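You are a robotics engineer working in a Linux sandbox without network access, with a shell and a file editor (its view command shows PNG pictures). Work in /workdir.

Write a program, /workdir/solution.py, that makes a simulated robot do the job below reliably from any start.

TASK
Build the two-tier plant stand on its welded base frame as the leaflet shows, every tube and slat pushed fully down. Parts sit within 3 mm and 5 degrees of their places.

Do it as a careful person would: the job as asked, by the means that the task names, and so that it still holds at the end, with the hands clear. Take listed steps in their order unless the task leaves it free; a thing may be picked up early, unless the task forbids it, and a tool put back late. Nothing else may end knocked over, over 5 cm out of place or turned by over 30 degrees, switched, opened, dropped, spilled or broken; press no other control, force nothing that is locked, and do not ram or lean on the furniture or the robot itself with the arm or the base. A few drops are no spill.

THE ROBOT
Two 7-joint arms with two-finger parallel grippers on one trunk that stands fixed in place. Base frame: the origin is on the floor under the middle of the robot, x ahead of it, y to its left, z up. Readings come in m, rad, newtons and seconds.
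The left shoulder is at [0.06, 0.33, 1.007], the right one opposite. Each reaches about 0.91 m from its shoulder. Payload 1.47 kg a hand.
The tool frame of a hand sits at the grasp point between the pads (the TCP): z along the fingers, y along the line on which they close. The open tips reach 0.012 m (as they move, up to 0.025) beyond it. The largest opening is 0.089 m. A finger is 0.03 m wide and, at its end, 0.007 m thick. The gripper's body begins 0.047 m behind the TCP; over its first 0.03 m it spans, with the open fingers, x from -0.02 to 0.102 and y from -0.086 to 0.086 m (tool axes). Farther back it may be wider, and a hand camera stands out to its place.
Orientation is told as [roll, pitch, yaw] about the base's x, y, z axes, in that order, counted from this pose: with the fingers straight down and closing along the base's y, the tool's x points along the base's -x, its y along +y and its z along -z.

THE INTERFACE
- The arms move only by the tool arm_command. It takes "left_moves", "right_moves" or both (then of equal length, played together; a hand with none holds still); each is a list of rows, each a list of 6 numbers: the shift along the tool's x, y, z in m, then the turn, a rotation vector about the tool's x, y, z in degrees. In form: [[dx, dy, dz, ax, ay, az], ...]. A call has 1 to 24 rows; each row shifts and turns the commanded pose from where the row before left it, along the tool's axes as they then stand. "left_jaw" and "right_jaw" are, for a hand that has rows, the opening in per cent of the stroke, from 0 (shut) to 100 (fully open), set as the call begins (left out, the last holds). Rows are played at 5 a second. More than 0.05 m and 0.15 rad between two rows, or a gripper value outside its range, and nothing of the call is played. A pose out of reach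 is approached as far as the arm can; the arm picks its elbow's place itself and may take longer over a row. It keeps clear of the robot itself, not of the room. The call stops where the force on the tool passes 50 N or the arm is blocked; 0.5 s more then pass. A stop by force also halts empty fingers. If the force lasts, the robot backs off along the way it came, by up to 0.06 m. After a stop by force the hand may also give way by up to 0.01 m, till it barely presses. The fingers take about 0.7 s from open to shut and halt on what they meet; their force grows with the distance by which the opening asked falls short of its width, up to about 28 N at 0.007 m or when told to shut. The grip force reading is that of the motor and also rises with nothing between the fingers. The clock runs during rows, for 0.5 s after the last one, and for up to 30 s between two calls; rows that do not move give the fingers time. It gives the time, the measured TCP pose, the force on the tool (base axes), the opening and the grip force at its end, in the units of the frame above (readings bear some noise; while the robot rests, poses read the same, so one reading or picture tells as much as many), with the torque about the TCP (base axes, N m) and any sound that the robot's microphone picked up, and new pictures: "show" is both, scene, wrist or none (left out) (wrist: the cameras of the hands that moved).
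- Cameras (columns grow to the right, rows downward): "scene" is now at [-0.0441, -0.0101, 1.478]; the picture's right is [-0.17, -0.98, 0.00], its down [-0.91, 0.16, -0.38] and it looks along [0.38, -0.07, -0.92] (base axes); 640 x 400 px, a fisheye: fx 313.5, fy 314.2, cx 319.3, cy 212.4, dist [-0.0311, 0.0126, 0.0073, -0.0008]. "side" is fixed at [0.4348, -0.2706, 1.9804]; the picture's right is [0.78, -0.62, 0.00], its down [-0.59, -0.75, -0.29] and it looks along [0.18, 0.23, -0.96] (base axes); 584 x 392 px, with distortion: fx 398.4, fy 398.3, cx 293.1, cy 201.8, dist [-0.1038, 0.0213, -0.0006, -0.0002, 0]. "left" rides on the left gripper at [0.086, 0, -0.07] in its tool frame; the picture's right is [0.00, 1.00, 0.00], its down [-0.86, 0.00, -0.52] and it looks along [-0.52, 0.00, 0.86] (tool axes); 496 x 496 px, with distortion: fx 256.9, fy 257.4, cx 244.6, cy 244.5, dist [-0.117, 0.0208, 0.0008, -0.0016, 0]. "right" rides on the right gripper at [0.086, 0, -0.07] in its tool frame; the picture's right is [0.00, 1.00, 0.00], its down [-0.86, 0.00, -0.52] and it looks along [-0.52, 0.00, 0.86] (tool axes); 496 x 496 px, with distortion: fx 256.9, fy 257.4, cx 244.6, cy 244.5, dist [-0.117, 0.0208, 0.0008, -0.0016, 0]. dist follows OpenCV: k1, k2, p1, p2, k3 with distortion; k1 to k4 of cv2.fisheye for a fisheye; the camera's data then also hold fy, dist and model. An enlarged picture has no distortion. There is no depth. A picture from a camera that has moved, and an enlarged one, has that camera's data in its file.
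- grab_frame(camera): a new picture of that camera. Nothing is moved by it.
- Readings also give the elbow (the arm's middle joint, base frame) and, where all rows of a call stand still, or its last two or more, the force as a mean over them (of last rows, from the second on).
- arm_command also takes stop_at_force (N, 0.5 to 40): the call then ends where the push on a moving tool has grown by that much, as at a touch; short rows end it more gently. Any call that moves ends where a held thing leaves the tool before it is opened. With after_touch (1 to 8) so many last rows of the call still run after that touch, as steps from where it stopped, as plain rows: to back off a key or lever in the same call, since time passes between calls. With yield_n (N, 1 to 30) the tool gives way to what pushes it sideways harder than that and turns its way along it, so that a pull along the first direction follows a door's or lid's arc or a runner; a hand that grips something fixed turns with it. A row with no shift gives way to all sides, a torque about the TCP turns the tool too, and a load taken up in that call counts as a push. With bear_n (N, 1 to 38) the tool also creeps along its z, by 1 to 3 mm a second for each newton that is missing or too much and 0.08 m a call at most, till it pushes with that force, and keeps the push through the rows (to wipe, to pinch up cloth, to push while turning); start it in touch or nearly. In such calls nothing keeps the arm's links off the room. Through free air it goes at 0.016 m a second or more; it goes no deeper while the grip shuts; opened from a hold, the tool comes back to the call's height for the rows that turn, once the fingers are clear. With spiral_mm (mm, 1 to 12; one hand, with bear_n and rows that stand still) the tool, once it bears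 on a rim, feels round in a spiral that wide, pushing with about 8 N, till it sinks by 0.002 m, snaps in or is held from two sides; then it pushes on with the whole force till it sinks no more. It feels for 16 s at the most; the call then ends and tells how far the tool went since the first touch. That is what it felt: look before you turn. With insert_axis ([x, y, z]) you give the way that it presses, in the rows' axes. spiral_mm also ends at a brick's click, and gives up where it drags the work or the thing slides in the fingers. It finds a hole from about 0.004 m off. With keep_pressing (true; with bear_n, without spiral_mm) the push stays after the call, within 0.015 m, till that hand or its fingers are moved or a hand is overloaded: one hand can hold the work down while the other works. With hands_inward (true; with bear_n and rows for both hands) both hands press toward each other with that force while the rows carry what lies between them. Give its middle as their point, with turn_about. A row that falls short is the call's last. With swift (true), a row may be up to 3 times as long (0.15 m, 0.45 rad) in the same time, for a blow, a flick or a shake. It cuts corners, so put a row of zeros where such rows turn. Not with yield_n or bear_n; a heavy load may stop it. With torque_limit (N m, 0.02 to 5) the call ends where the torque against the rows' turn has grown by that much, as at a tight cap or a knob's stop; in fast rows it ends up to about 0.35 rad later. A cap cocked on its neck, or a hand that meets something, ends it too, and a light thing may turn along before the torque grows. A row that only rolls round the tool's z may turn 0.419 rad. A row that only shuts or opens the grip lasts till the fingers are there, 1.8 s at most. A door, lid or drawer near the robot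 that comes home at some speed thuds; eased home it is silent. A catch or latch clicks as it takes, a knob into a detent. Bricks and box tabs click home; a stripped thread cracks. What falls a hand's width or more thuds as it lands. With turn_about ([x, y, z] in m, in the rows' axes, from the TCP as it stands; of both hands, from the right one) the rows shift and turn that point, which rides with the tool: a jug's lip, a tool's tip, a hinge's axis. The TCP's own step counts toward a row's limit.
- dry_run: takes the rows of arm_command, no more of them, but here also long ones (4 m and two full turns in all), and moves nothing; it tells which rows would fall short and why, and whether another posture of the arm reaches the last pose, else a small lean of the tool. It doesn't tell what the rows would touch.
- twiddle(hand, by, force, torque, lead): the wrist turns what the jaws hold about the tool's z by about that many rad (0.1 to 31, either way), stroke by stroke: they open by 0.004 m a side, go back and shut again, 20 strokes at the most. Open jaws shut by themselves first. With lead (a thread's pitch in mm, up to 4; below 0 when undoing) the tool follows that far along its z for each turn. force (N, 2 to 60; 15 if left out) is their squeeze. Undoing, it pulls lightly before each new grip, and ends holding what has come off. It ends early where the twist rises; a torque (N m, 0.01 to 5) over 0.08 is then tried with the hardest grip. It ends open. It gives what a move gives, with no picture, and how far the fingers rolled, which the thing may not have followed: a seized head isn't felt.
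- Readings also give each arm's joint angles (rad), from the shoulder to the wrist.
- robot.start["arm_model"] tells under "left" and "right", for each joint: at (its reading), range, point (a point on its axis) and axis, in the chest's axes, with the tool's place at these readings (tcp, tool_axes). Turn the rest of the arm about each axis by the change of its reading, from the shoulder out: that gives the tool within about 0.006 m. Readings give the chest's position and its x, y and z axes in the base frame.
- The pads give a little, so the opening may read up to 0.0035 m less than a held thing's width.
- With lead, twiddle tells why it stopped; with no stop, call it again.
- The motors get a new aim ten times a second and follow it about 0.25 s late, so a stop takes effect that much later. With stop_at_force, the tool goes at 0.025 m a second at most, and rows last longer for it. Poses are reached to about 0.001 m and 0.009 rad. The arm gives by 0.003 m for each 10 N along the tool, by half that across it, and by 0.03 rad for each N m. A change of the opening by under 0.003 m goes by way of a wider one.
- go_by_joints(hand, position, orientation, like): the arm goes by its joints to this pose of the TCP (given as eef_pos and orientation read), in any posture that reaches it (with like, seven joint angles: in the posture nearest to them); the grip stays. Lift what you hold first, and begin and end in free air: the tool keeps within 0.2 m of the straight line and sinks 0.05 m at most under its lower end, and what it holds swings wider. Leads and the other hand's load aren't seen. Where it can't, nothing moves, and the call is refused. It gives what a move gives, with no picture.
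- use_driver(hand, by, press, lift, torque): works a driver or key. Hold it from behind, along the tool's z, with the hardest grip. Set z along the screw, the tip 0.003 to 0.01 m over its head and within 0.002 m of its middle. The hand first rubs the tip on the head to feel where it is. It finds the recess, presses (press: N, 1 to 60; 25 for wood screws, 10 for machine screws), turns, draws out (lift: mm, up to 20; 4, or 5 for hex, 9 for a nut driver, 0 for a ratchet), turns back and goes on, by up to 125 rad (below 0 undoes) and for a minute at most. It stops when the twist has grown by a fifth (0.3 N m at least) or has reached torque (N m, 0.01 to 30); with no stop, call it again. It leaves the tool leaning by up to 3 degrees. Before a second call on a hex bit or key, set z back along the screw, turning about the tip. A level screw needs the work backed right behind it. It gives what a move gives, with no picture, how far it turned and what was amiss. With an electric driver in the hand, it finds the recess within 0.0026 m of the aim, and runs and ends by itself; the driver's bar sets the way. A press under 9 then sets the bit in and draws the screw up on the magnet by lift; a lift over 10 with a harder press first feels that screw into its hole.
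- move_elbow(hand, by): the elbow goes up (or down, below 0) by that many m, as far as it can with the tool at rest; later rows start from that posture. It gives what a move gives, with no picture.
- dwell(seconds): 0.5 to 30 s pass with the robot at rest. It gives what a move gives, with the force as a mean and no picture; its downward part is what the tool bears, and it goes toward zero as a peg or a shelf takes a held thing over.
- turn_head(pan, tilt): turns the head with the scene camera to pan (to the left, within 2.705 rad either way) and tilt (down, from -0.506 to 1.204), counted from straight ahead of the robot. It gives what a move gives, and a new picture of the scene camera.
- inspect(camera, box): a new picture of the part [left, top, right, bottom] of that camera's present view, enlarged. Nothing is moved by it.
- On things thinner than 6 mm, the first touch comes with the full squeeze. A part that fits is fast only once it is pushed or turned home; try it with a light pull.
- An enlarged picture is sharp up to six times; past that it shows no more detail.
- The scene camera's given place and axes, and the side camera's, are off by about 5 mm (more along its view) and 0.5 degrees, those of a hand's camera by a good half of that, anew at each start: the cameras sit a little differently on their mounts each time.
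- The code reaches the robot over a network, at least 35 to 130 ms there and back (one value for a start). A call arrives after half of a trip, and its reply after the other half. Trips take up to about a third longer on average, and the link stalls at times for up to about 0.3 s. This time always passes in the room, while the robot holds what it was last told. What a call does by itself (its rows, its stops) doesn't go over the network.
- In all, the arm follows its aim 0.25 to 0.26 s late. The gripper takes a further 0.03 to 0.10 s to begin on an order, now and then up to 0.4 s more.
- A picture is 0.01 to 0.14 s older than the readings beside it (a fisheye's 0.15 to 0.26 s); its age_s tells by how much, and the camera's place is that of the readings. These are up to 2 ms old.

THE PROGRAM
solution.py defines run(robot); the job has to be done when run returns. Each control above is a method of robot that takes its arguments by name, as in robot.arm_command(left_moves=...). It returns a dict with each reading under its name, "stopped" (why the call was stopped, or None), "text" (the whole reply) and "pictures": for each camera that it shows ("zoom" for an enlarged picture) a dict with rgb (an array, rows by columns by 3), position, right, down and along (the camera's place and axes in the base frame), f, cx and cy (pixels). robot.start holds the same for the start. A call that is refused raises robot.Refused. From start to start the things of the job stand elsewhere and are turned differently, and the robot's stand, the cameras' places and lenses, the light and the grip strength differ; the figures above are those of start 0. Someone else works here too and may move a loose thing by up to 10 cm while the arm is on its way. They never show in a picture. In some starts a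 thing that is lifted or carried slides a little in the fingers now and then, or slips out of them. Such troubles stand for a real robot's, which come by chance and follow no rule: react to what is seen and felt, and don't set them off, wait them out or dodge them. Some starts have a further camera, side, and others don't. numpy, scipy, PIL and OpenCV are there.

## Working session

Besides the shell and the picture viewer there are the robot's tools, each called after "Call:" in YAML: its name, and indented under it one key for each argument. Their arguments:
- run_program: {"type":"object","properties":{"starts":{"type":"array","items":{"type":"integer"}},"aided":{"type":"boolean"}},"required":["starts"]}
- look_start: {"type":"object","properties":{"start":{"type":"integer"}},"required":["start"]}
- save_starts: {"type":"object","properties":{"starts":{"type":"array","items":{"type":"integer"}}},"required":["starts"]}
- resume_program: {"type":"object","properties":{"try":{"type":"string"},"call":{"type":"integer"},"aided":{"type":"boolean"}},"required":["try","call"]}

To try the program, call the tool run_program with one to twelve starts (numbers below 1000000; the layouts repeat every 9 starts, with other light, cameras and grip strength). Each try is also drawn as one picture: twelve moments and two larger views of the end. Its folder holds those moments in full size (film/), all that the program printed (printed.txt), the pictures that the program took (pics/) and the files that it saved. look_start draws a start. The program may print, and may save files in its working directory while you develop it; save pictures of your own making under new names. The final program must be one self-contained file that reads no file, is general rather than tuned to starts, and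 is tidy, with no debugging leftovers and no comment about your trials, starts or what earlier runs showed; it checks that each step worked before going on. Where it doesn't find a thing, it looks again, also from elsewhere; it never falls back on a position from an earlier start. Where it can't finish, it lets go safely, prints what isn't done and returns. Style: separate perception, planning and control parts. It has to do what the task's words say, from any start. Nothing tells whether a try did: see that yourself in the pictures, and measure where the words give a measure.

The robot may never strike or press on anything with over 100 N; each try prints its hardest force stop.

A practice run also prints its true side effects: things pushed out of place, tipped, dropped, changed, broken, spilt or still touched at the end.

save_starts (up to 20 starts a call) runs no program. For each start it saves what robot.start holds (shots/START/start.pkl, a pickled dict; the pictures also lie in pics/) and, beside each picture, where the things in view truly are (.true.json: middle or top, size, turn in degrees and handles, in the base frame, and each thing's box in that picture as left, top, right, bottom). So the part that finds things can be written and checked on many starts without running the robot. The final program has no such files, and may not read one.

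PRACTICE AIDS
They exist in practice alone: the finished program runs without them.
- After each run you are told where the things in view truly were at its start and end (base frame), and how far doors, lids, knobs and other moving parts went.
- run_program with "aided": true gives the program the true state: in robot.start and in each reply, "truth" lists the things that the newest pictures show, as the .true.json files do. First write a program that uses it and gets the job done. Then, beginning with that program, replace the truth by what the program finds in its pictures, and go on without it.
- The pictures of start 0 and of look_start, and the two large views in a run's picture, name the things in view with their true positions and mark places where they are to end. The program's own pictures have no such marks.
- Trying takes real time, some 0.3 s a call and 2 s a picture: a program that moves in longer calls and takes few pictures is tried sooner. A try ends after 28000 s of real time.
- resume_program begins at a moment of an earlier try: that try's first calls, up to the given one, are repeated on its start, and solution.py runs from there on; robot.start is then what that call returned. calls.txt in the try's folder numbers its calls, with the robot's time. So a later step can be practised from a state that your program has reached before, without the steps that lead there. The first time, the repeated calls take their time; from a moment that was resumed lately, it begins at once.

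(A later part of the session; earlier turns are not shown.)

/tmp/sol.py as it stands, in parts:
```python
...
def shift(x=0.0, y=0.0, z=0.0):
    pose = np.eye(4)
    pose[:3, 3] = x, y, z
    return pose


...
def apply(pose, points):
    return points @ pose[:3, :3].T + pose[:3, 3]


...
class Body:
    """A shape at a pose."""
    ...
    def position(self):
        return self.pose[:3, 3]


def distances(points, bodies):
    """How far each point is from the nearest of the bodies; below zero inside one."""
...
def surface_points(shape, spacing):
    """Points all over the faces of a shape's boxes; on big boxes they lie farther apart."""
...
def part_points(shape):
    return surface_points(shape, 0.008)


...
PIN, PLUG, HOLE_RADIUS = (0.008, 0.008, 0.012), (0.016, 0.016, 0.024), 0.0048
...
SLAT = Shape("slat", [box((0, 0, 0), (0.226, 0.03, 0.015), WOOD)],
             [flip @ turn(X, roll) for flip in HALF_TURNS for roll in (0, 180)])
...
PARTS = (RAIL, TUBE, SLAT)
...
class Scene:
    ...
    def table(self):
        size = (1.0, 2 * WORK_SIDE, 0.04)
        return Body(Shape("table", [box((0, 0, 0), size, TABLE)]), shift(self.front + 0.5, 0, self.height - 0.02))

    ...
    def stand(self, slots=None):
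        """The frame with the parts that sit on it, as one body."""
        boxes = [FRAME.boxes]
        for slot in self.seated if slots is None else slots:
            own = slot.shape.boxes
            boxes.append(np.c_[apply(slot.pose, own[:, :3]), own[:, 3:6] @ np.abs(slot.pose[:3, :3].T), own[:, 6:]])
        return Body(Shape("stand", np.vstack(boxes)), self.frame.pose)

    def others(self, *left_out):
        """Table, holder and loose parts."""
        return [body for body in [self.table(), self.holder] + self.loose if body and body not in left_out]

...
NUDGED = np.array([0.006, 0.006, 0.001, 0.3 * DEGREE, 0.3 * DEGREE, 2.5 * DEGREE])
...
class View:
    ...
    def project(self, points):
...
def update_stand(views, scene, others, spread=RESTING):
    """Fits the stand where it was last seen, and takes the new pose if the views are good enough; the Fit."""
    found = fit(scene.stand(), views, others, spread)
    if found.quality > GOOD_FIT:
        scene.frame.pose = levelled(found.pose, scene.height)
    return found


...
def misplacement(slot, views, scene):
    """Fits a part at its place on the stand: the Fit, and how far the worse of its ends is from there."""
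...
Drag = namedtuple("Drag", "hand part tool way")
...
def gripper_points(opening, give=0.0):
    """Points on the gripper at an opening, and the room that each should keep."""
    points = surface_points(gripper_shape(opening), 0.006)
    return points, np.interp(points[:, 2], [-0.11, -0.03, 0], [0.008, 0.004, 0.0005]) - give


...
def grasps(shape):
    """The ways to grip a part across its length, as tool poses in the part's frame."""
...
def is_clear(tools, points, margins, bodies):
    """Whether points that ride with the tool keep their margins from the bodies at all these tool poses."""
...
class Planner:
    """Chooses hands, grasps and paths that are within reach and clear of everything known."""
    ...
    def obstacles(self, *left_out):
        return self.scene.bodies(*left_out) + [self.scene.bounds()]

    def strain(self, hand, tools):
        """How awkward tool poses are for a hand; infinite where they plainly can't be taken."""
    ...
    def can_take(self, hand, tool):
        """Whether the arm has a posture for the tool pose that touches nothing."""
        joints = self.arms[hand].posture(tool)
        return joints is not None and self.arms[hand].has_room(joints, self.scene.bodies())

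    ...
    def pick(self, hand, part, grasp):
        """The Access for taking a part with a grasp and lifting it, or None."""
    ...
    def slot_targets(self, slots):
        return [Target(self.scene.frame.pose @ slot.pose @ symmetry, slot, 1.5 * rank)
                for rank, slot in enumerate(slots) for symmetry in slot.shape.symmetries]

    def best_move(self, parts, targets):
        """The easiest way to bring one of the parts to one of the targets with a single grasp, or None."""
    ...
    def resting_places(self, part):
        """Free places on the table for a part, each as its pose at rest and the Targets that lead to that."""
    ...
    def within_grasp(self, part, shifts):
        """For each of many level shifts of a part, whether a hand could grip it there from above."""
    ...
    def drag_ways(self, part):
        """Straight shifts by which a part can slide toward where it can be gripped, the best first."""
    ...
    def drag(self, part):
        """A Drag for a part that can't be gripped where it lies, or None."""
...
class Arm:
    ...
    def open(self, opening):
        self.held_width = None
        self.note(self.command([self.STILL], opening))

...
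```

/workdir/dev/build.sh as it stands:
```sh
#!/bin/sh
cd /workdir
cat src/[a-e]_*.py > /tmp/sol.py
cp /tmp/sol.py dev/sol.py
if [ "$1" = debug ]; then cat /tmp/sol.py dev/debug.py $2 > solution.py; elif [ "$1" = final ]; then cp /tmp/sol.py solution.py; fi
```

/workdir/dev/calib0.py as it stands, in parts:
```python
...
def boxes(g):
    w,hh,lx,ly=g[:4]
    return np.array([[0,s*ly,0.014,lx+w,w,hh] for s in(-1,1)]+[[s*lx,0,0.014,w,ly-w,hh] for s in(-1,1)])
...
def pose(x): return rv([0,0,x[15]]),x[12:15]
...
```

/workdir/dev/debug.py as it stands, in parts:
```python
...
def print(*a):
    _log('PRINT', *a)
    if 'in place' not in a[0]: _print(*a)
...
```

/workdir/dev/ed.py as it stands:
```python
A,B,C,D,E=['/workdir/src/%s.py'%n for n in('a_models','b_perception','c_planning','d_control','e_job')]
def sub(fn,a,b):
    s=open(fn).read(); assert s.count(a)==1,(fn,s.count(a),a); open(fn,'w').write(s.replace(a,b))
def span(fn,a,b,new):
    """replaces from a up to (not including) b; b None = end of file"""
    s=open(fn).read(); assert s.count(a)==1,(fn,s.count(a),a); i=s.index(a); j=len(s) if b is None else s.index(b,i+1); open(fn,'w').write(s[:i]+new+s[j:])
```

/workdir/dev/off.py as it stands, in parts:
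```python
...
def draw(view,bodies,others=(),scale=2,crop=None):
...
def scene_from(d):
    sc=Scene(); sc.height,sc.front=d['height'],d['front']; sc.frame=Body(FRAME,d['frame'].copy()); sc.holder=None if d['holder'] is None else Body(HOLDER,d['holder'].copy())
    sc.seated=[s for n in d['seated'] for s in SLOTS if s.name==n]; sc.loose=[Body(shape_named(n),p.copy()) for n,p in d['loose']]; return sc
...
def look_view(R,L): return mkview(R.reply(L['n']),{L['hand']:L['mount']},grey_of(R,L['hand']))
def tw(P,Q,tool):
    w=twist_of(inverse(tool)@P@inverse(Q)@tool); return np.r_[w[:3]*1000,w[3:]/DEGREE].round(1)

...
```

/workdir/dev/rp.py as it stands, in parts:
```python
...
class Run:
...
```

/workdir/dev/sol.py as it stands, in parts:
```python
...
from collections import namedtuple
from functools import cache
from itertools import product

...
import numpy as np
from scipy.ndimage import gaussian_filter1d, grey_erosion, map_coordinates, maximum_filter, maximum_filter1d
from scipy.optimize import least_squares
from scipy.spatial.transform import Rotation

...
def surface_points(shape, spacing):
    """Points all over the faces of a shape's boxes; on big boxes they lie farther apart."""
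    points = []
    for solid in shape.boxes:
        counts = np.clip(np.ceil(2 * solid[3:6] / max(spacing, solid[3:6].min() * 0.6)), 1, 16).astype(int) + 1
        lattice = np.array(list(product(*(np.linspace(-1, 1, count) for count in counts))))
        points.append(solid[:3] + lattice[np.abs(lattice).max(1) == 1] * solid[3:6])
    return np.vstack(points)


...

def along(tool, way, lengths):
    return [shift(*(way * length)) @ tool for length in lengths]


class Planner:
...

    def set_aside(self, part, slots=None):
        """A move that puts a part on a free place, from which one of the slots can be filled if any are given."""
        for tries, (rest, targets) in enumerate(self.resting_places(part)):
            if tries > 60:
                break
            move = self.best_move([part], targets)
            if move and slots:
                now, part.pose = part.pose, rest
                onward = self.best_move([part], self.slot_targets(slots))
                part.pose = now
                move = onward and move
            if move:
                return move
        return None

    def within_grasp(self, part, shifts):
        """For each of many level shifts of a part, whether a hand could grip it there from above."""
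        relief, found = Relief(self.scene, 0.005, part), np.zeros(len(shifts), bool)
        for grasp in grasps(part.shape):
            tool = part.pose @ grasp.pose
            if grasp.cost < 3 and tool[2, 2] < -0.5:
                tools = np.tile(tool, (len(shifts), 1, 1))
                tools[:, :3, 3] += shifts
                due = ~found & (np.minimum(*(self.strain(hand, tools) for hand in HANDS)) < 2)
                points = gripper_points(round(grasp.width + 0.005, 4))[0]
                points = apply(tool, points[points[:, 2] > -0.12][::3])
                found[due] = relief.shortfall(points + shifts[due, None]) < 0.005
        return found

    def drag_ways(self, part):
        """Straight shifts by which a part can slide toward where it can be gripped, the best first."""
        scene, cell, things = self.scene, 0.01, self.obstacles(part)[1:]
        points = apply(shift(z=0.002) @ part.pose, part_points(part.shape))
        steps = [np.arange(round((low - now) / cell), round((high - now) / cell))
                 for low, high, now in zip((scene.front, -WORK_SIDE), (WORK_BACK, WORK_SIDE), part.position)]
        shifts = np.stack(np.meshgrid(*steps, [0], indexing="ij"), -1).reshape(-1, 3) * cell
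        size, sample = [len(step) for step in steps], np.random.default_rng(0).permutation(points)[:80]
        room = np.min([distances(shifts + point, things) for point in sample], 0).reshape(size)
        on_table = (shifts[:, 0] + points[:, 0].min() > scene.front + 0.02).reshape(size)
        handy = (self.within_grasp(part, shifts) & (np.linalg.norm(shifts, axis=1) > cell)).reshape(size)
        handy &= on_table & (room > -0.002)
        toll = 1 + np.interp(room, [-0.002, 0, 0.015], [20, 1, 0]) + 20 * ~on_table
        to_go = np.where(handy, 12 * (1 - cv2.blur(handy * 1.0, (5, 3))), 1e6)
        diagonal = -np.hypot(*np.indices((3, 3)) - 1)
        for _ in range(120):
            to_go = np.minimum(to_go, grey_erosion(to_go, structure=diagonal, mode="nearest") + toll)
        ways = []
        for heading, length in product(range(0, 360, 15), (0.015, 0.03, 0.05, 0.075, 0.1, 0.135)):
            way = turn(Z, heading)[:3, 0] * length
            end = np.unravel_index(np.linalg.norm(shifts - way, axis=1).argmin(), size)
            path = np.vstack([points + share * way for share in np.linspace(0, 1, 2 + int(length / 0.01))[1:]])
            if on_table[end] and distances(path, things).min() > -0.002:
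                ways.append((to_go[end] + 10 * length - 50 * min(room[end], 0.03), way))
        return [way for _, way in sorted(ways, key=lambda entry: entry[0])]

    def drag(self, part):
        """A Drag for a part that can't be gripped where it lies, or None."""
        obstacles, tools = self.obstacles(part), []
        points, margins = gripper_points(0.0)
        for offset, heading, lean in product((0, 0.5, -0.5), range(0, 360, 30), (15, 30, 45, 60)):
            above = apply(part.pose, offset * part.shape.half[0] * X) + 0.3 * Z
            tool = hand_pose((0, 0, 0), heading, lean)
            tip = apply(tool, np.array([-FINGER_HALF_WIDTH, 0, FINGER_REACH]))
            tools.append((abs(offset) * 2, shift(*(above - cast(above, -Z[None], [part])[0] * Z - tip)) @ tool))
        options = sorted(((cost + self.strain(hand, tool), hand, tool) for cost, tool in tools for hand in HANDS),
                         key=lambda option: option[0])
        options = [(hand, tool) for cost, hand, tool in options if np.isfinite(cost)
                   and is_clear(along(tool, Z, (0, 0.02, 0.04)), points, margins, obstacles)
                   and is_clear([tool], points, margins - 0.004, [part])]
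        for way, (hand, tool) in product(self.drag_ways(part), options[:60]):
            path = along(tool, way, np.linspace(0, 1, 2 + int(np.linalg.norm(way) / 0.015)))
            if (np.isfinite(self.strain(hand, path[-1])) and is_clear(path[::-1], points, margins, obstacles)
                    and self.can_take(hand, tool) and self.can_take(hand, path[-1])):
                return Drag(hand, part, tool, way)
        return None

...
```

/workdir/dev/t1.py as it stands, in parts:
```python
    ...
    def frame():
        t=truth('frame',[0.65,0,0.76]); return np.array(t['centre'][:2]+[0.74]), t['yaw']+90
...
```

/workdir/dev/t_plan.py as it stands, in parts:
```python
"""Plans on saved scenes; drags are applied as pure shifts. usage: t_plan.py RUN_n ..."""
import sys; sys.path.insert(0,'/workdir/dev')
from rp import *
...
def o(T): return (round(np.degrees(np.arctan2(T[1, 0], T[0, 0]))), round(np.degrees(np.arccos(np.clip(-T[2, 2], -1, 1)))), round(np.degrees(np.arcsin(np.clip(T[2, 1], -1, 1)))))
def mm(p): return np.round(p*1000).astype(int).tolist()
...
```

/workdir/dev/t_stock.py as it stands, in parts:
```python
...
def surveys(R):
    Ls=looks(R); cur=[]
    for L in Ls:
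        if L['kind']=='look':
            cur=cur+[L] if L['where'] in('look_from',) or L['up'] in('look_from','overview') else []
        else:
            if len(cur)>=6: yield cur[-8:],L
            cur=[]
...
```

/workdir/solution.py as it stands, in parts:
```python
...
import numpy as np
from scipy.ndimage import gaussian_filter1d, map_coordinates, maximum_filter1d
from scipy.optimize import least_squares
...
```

```bash
cd /workdir; cat > /tmp/e.py <<'E'
import sys; sys.path.insert(0,'/workdir/dev')
from ed import *
sub(A,"gaussian_filter1d, grey_erosion, map","gaussian_filter1d, map")
sub(A,"from scipy.spatial.transform import Rotation","from scipy.sparse.csgraph import dijkstra\nfrom scipy.spatial import KDTree\nfrom scipy.spatial.transform import Rotation")
sub(A,"np.clip(np.ceil(2 * solid[3:6] / max(spacing, solid[3:6].min() * 0.6)), 1, 16).astype(int) + 1","np.ceil(2 * solid[3:6] / max(spacing, solid[3:6].min() * 0.5)).astype(int) + 1")
span(C,"    def set_aside(self, part, slots=None):","    def within_grasp(",'''    def can_grip(self, part):
        options = grasps(part.shape)
        poses = part.pose @ np.array([grasp.pose for grasp in options])
        return any(self.pick(hand, part, options[g])
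                   for hand in HANDS for g in np.flatnonzero(np.isfinite(self.strain(hand, poses))))

    def set_aside(self, part, slots=None):
        """A move that puts a part on a free place, from which one of the slots can be filled if any are given."""
        for rest, targets in islice(self.resting_places(part), 60 * self.can_grip(part)):
            move = self.best_move([part], targets)
            with supposing(part, rest):
                if move and (not slots or self.best_move([part], self.slot_targets(slots))):
                    return move
        return None

''')
span(C,"    def drag_ways(self, part):","    def drag(self, part):",'''    def drag_ways(self, part):
        """Straight shifts along the easiest ways by which a part can slide to where it can be gripped."""
        cell, things = 0.01, self.obstacles(part)[1:]
        points = apply(shift(z=0.002) @ part.pose, surface_points(part.shape, 0.004))
        shifts = np.array(list(product(range(-25, 21), range(-35, 36), [0]))) * cell
        shifts = shifts[shifts[:, 0] >= min(self.scene.front + 0.02 - points[:, 0].min(), 0)]
        room = np.min([distances(shifts + point, things) for point in np.random.default_rng(0).permutation(points)[:120]], 0)
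        tree, origin = KDTree(shifts), np.linalg.norm(shifts, axis=1).argmin()
        steps = tree.sparse_distance_matrix(tree, 1.5 * cell, output_type="coo_matrix")
        tolls = np.interp(room, [-0.002, 0, 0.015], [20, 2, 1])
        costs, before = dijkstra(steps.multiply(tolls), indices=origin, return_predecessors=True)
        handy = self.within_grasp(part, shifts) & (room > -0.002)
        costs = np.where(handy, costs + 2 * (steps @ ~handy), np.inf)
        for _ in range(20):
            place = costs.argmin()
            if np.isinf(costs[place]):
                return
            costs[tree.query_ball_point(shifts[place], 1.5 * cell)] = np.inf
            with supposing(part, shift(*shifts[place]) @ part.pose):
                place = place if self.set_aside(part) else origin
            while place != origin:
                shares = np.linspace(0, 1, 2 + int(np.linalg.norm(shifts[place]) / 0.005))[1:]
                if all(distances(points + share * shifts[place], things).min() > -0.002 for share in shares):
                    yield shifts[place]
                place = before[place]

''')
sub(C,'''        for way, (hand, tool) in product(self.drag_ways(part), options[:60]):
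            path = along(tool, way, np.linspace(0, 1, 2 + int(np.linalg.norm(way) / 0.015)))
            if (np.isfinite(self.strain(hand, path[-1])) and is_clear(path[::-1], points, margins, obstacles)
                    and self.can_take(hand, tool) and self.can_take(hand, path[-1])):
                return Drag(hand, part, tool, way)
''','''        options = list(islice((option for option in options if self.can_take(*option)), 40))
        for way in self.drag_ways(part) if options else []:
            for hand, tool in options:
                path = along(tool, way, np.linspace(1, 0, 2 + int(np.linalg.norm(way) / 0.015)))
                if (np.isfinite(self.strain(hand, path[0])) and is_clear(path, points, margins, obstacles)
                        and self.can_take(hand, path[0])):
                    return Drag(hand, part, tool, way)
''')
sub(C,"def along(tool, way, lengths):",'''@contextmanager
def supposing(body, pose):
    """Lets a body be at another pose for a while."""
    now, body.pose = body.pose, pose
    try:
        yield
    finally:
        body.pose = now


def along(tool, way, lengths):''')
sub(A,"from functools import cache\nfrom itertools import product","from contextlib import contextmanager\nfrom functools import cache\nfrom itertools import islice, product")
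E
python /tmp/e.py; dev/build.sh; export OMP_NUM_THREADS=1 OPENBLAS_NUM_THREADS=1
python dev/t_plan.py 010_start0_327 010_start0_420 010_start0_472 010_start1_208 010_start1_234 010_start4_274 010_start4_325 010_start2_99 ; cat /tmp/s1.txt | cut -c5-150 | grep "MISS\|GHOST\| e[4-9]"; wc -l /tmp/s1.txt; python -c "
import sys; sys.path.insert(0,'dev'); from sol import *
print(len(gripper_points(0.03)[0]),[len(part_points(s)) for s in PARTS],[len(grasps(s)) for s in PARTS])"
```

```text
010_start0_327 8
   drag right top rail [725, -161, 751] (60, 45, 0) [-100, 10, 0] 12s
   move right top rail [625, -151, 751] (0, 55, 0) -> top rail 2 (57, 90, 90) 0s
010_start0_420 8
   drag right top rail [686, -161, 751] (90, 15, 0) [-60, 0, 0] 9s
   move right top rail [626, -161, 751] (-2, 55, 0) -> top rail 2 (57, 90, 90) 0s
010_start0_472 8
   drag right top rail [807, -162, 751] (60, 45, 0) [-190, 10, 0] 11s
   move right top rail [617, -152, 751] (-1, 55, 0) -> top rail 2 (57, 90, 90) 1s
010_start1_208 3
   drag right upright [685, -124, 750] (-30, 30, 0) [130, 0, 0] 5s
   move right upright [815, -124, 750] (173, 15, 0) -> upright 1 (0, 75, 0) 0s
010_start1_234 3
   drag right upright [652, -140, 751] (30, 15, 0) [110, 10, 0] 5s
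   move right upright [762, -130, 751] (-7, 15, 0) -> [680, -370, 750] (0, 15, 0) 1s
   move left upright [624, -181, 808] (-1, 30, 0) -> upright 1 (0, 30, 0) 0s
010_start4_274 3
   drag right upright [761, -42, 771] (30, 30, 0) [40, 20, 0] 6s
   move right upright [801, -22, 771] (-155, 42, 14) -> upright 1 (0, 30, 0) 0s
010_start4_325 3
   drag left upright [817, -49, 750] (-30, 45, 0) [-40, 240, 0] 5s
   move left upright [657, -175, 807] (-2, 30, 0) -> upright 1 (0, 30, 0) 0s
010_start2_99 1
   move left slat [718, 316, 748] (-6, 30, 0) -> lower slat 3 (-90, 30, 0) 45s
start1 397 True 33s ['MISSED upright [0.62, -0.134, 0.75] -100.0 90', 'upright e1 tilt69', 'upright e2 tilt29', 'top rail e1 tilt4']
35 /tmp/s1.txt
2136 [412, 200, 366] [904, 544, 1420]
```

```bash
cd /workdir; export OMP_NUM_THREADS=1 OPENBLAS_NUM_THREADS=1; cat > /tmp/a.py <<'E'
import sys; sys.path.insert(0,'/workdir/dev')
from t_plan import *
R=Run('010_start2')
for n in (99,189,371):
    sc=scene_from(pickle.load(open('/tmp/scenes/010_start2_%d.pkl'%n,'rb'))); pl=Planner(R.rec[0][2],sc)
    part=min(sc.loose,key=lambda b:np.linalg.norm(b.position-[.672,.009,.778])); print(part.pose.round(3)[:3].tolist())
    pts=apply(shift(z=0.002)@part.pose,surface_points(SLAT,0.004)); th=pl.obstacles(part)[1:]
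    for d in (Y,-Y,-X): print([round(distances(pts+d*s,th).min()*1000,1) for s in np.arange(0,0.2,0.02)])
    if n==99:
        import cProfile,pstats
        pr=cProfile.Profile(); pr.enable(); W=list(islice(pl.drag_ways(part),10)); pr.disable(); print([mm(w) for w in W]); pstats.Stats(pr).sort_stats('cumtime').print_stats(9)
E
python /tmp/a.py | cut -c1-170 | grep -v '^$'
```

```text
[[-0.004, -0.819, 0.574, 0.671], [1.0, -0.005, 0.0, 0.01], [0.002, 0.574, 0.819, 0.778]]
[np.float64(0.3), np.float64(0.2), np.float64(0.2), np.float64(0.1), np.float64(0.0), np.float64(-0.0), np.float64(-0.1), np.float64(-0.1), np.float64(-0.2), np.float64(-
[np.float64(0.3), np.float64(0.4), np.float64(0.4), np.float64(0.5), np.float64(0.6), np.float64(-5.1), np.float64(-9.2), np.float64(-9.4), np.float64(-9.6), np.float64(-
[np.float64(0.3), np.float64(-2.7), np.float64(0.4), np.float64(-2.9), np.float64(-7.3), np.float64(-4.8), np.float64(1.3), np.float64(21.3), np.float64(41.3), np.float64
[[0, 80, 0], [0, 70, 0], [0, 60, 0], [0, 50, 0], [0, 40, 0], [0, 30, 0], [0, 20, 0], [0, 10, 0]]
         10185335 function calls (10185229 primitive calls) in 44.196 seconds
   Ordered by: cumulative time
   List reduced from 300 to 9 due to restriction <9>
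   ncalls  tottime  percall  cumtime  percall filename:lineno(function)
        9    0.010    0.001   44.197    4.911 /workdir/dev/sol.py:1178(drag_ways)
       20    0.001    0.000   37.947    1.897 /workdir/dev/sol.py:1155(set_aside)
     4781    0.069    0.000   34.852    0.007 /workdir/dev/sol.py:1075(pick)
     4815    0.105    0.000   33.914    0.007 /workdir/dev/sol.py:1061(access)
       18    0.147    0.008   23.903    1.328 /workdir/dev/sol.py:1101(best_move)
     5576    2.849    0.001   23.494    0.004 /workdir/dev/sol.py:1006(is_clear)
       20    0.007    0.000   13.969    0.698 /workdir/dev/sol.py:1149(can_grip)
       38    0.003    0.000   13.950    0.367 {built-in method builtins.any}
     2446    0.027    0.000   13.946    0.006 /workdir/dev/sol.py:1152(<genexpr>)
[[-0.004, -0.872, 0.49, 0.673], [1.0, -0.003, 0.002, 0.009], [-0.0, 0.49, 0.872, 0.778]]
[np.float64(-0.8), np.float64(-0.8), np.float64(-0.8), np.float64(-0.8), np.float64(-0.8), np.float64(-0.8), np.float64(-0.8), np.float64(-0.8), np.float64(-0.8), np.floa
[np.float64(-0.8), np.float64(-0.8), np.float64(-0.8), np.float64(-0.8), np.float64(-0.8), np.float64(-5.4), np.float64(-8.9), np.float64(-9.0), np.float64(-9.2), np.floa
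[np.float64(-0.8), np.float64(-2.6), np.float64(1.1), np.float64(-3.1), np.float64(-6.6), np.float64(-4.8), np.float64(-0.1), np.float64(19.9), np.float64(39.9), np.float
[[-0.004, -0.868, 0.496, 0.673], [1.0, -0.005, -0.001, 0.01], [0.003, 0.496, 0.868, 0.778]]
[np.float64(-1.0), np.float64(-1.1), np.float64(-1.1), np.float64(-4.6), np.float64(-4.7), np.float64(-4.7), np.float64(-4.8), np.float64(-4.9), np.float64(-4.9), np.floa
[np.float64(-1.0), np.float64(-0.9), np.float64(-0.9), np.float64(-0.8), np.float64(-0.7), np.float64(-5.2), np.float64(-8.8), np.float64(-8.8), np.float64(-8.9), np.floa
[np.float64(-1.0), np.float64(-2.7), np.float64(0.9), np.float64(-3.0), np.float64(-6.6), np.float64(-5.2), np.float64(-0.1), np.float64(19.9), np.float64(39.9), np.float
```

```bash
cd /workdir; export OMP_NUM_THREADS=1 OPENBLAS_NUM_THREADS=1; cat > /tmp/a.py <<'E'
import sys; sys.path.insert(0,'/workdir/dev')
from t_plan import *
R=Run('010_start2')
for dr,n in (('scenes0',99),('scenes',99)):
    sc=scene_from(pickle.load(open('/tmp/%s/010_start2_%d.pkl'%(dr,n),'rb'))); pl=Planner(R.rec[0][2],sc)
    part=min(sc.loose,key=lambda b:np.linalg.norm(b.position-[.672,.009,.778])); p0=part.position.copy()
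    sa=pl.set_aside
    def s2(p,*a):
        r=sa(p,*a); print('  ',mm(p.position-p0),r and (r.hand,o(r.pick.tool)),end=''); return r
    pl.set_aside=s2; dw=pl.drag_ways
    def d2(p):
        for w in dw(p): print(' way',mm(w)[:2],end=''); yield w
    pl.drag_ways=d2
    m=pl.drag(part); print('\n=>',m and (m.hand,o(m.tool),mm(m.way)))
E
python /tmp/a.py
```

```text
   [-40, 20, 0] None   [-40, -30, 0] None   [-40, -10, 0] None   [-40, 40, 0] ('left', (-61, 53, 33))   [-40, -50, 0] None   [-60, 20, 0] ('left', (-67, 48, 33))   [-60, -40, 0] ('left', (-67, 48, 33))   [-10, 60, 0] ('left', (-52, 61, 33))   [-60, 40, 0] ('left', (-72, 43, 33))   [-40, 60, 0] ('left', (-61, 53, 33))   [-60, 60, 0] ('left', (-72, 43, 33))   [-40, -70, 0] ('left', (99, 58, 57))   [-20, 80, 0] ('left', (-52, 61, 33))   [-40, 80, 0] ('left', (-61, 53, 33))   [-60, -10, 0] ('left', (-67, 48, 33))   [-60, -70, 0] ('left', (-67, 48, 33))   [-20, 100, 0] ('left', (-52, 61, 33))   [-40, 100, 0] ('left', (-61, 53, 33))   [-80, 40, 0] ('left', (-72, 43, 33))   [-40, -90, 0] ('left', (90, 57, 57))
=> None
   [-50, 20, 0] ('left', (-106, 57, -55))   [-50, -10, 0] ('left', (-106, 57, -55))   [-50, 40, 0] ('left', (-60, 55, 35))   [-40, 60, 0] ('left', (-60, 55, 35))   [-50, -40, 0] ('left', (-106, 57, -55))   [-10, 70, 0] ('left', (-115, 60, -55))   [-60, 60, 0] ('left', (-66, 50, 35))   [-30, 20, 0] None   [-50, -70, 0] ('left', (-106, 57, -55))   [-10, 90, 0] ('left', (-115, 60, -55)) way [0, 80]
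=> ('left', (0, 15, 0), [0, 80, 0])
```

```bash
cd /workdir; cat > /tmp/e.py <<'E'
import sys; sys.path.insert(0,'/workdir/dev')
from ed import *
span(C,"    def drag_ways(self, part):","    def drag(self, part):",'''    def leeway(self, part, shifts):
        """For each of many level shifts of a part, how far it would be from the other things on the table."""
        things, raised = self.obstacles(part)[1:], Body(part.shape, shift(z=0.002) @ part.pose)
        points = apply(raised.pose, np.random.default_rng(0).permutation(part_points(part.shape))[:120])
        middles = np.vstack([apply(thing.pose, thing.shape.boxes[:, :3]) for thing in things])
        return np.min([distances(point + shifts, things) for point in points]
                      + [distances(middle - shifts, [raised]) - PIN[0] / 2 for middle in middles], 0)

    def drag_ways(self, part):
        """Straight shifts along the easiest ways by which a part can slide to where it can be gripped."""
        cell, nearest = 0.01, apply(part.pose, part_points(part.shape))[:, 0].min()
        shifts = np.array(list(product(range(-25, 21), range(-35, 36), [0]))) * cell
        shifts = shifts[shifts[:, 0] >= min(self.scene.front + 0.02 - nearest, 0)]
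        tree, origin, room = KDTree(shifts), np.linalg.norm(shifts, axis=1).argmin(), self.leeway(part, shifts)
        steps = tree.sparse_distance_matrix(tree, 1.5 * cell, output_type="coo_matrix")
        least = min(room[origin], 0) - 0.002
        tolls = np.where(room > least, np.interp(room, [0, 0.015], [2, 1]), 60)
        costs, before = dijkstra(steps.multiply(tolls), indices=origin, return_predecessors=True)
        handy = self.within_grasp(part, shifts) & (room > least)
        costs = np.where(handy, costs + 2 * (steps @ ~handy), np.inf)
        for _ in range(20):
            place = costs.argmin()
            if np.isinf(costs[place]):
                return
            costs[tree.query_ball_point(shifts[place], 1.5 * cell)] = np.inf
            with supposing(part, shift(*shifts[place]) @ part.pose):
                place = place if self.set_aside(part) else origin
            while place != origin:
                if self.leeway(part, np.linspace(0, shifts[place], 40)).min() > least:
                    yield shifts[place]
                place = before[place]

''')
E
python /tmp/e.py; dev/build.sh; export OMP_NUM_THREADS=1 OPENBLAS_NUM_THREADS=1; cp /tmp/scenes/010_start2* /tmp/scenes0/
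python dev/t_plan.py  010_start2_99 010_start2_189 010_start2_371 010_start0_420  010_start1_311 010_start1_397 010_start1_617  010_start4_401 010_start5_267 010_start3_214; cat /tmp/s1.txt | cut -c5-150 | grep "MISS\|GHOST\| e[4-9]"; wc -l /tmp/s1.txt
```

```text
010_start2_99 1
   drag left slat [671, 10, 778] (0, 15, 0) [0, 70, 0] 11s
   move left slat [671, 80, 778] (-115, 60, -55) -> [680, 240, 764] (22, 52, 45) 1s
   move left slat [680, 240, 748] (0, 30, 0) -> lower slat 2 (-90, 30, 0) 0s
010_start2_189 1
   drag left slat [673, 9, 778] (0, 15, 0) [0, 80, 0] 8s
   move left slat [673, 89, 778] (-55, 60, 29) -> lower slat 3 (-90, 55, 0) 1s
010_start2_371 1
   drag left slat [673, 10, 778] (0, 15, 0) [-10, 0, 0] 10s
   drag left slat [663, 10, 778] (0, 15, 0) [0, 50, 0] 46s
   move left slat [663, 60, 778] (-55, 60, 30) -> lower slat 2 (-90, 55, 0) 0s
010_start0_420 8
   drag right top rail [686, -161, 751] (90, 15, 0) [-60, 0, 0] 13s
   move right top rail [626, -161, 751] (-2, 55, 0) -> top rail 2 (57, 90, 90) 0s
010_start1_311 3
   drag right upright [657, -139, 751] (-30, 45, 0) [-70, 0, 0] 7s
   move right upright [587, -139, 751] (173, 30, 0) -> upright 1 (0, 60, 0) 0s
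010_start1_397 4
   move right upright [655, -195, 804] (89, 1, 0) -> upright 2 (0, 30, 0) 0s
010_start1_617 6
   drag right upright [707, -137, 751] (-30, 45, 0) [30, 0, 0] 12s
   NONE 290s
010_start4_401 3
   drag right upright [802, -53, 750] (30, 30, 0) [-20, -80, 0] 6s
   move right upright [782, -133, 750] (74, 30, 0) -> upright 3 (-180, 60, 0) 0s
010_start5_267 4
   move right upright [705, -129, 780] (100, 5, 5) -> upright 2 (89, 60, 0) 0s
010_start3_214 5
   move right upright [634, -97, 785] (-90, 42, -42) -> upright 3 (-76, 90, 0) 1s
start1 397 True 33s ['MISSED upright [0.62, -0.134, 0.75] -100.0 90', 'upright e1 tilt69', 'upright e2 tilt29', 'top rail e1 tilt4']
start1 643 True 41s ['upright e6 tilt90']
start5 513 True 41s ['MISSED slat [0.681, 0.001, 0.912] -91.0 0']
62 /tmp/s1.txt
```

```bash
cd /workdir; export OMP_NUM_THREADS=1 OPENBLAS_NUM_THREADS=1; cat > /tmp/a.py <<'E'
import sys; sys.path.insert(0,'/workdir/dev')
from t_stock import *
R=Run('010_start5'); cur,S=[s for s in surveys(R) if s[1]['n']==513][0]
sc=scene_from(cur[-1]['scene']); views=[look_view(R,L) for L in cur]
print([s.name for s in sc.seated][-3:],[(b.shape.name,b.position) for b in sc.loose]); print(update_stand(views,sc,sc.others(),NUDGED)[1:4])
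for s in sc.seated[-2:]:
    f,e=misplacement(s,views,sc); print(s.name,f[1:4],e,tw(f.pose,sc.frame.pose@s.pose,np.eye(4)@shift(*f.pose[:3,3])))
s=sc.seated[-1]; f,e=misplacement(s,views,sc); B=Body(SLAT,f.pose); ims=[]
for v in views:
    c=(v.project(f.pose[:3,3])*1).astype(int)
    im=np.pad(draw(v,[B],sc.others()+[sc.stand(sc.seated[:-1])],1),((900,900),(900,900),(0,0))); c=np.clip(c,-500,1000)+900; ims.append(im[c[1]-130:c[1]+130,c[0]-190:c[0]+190])
cv2.imwrite('/tmp/m.png',np.vstack([np.hstack(ims[i:i+4]) for i in (0,4)])[...,::-1])
E
python /tmp/a.py
```

```text
['top rail 2', 'top slat 1', 'top slat 2'] [('slat', array([ 0.66, -0.43,  0.75])), ('slat', array([0.74, 0.49, 0.75]))]
(np.float64(0.8872950819672131), np.float64(0.07163938824792059), np.int64(3450))
top slat 1 (np.float64(0.9619047619047619), np.float64(0.0044742729306487695), np.int64(435)) 0.00042584957276598764 [-0.2 -0.1  0.   0.   0.5  0.1]
top slat 2 (np.float64(0.45267489711934156), np.float64(0.4514285714285714), np.int64(182)) 0.00867329917873971 [-0.  -0.1 -4.9  1.7 -9.8 -0.6]
```

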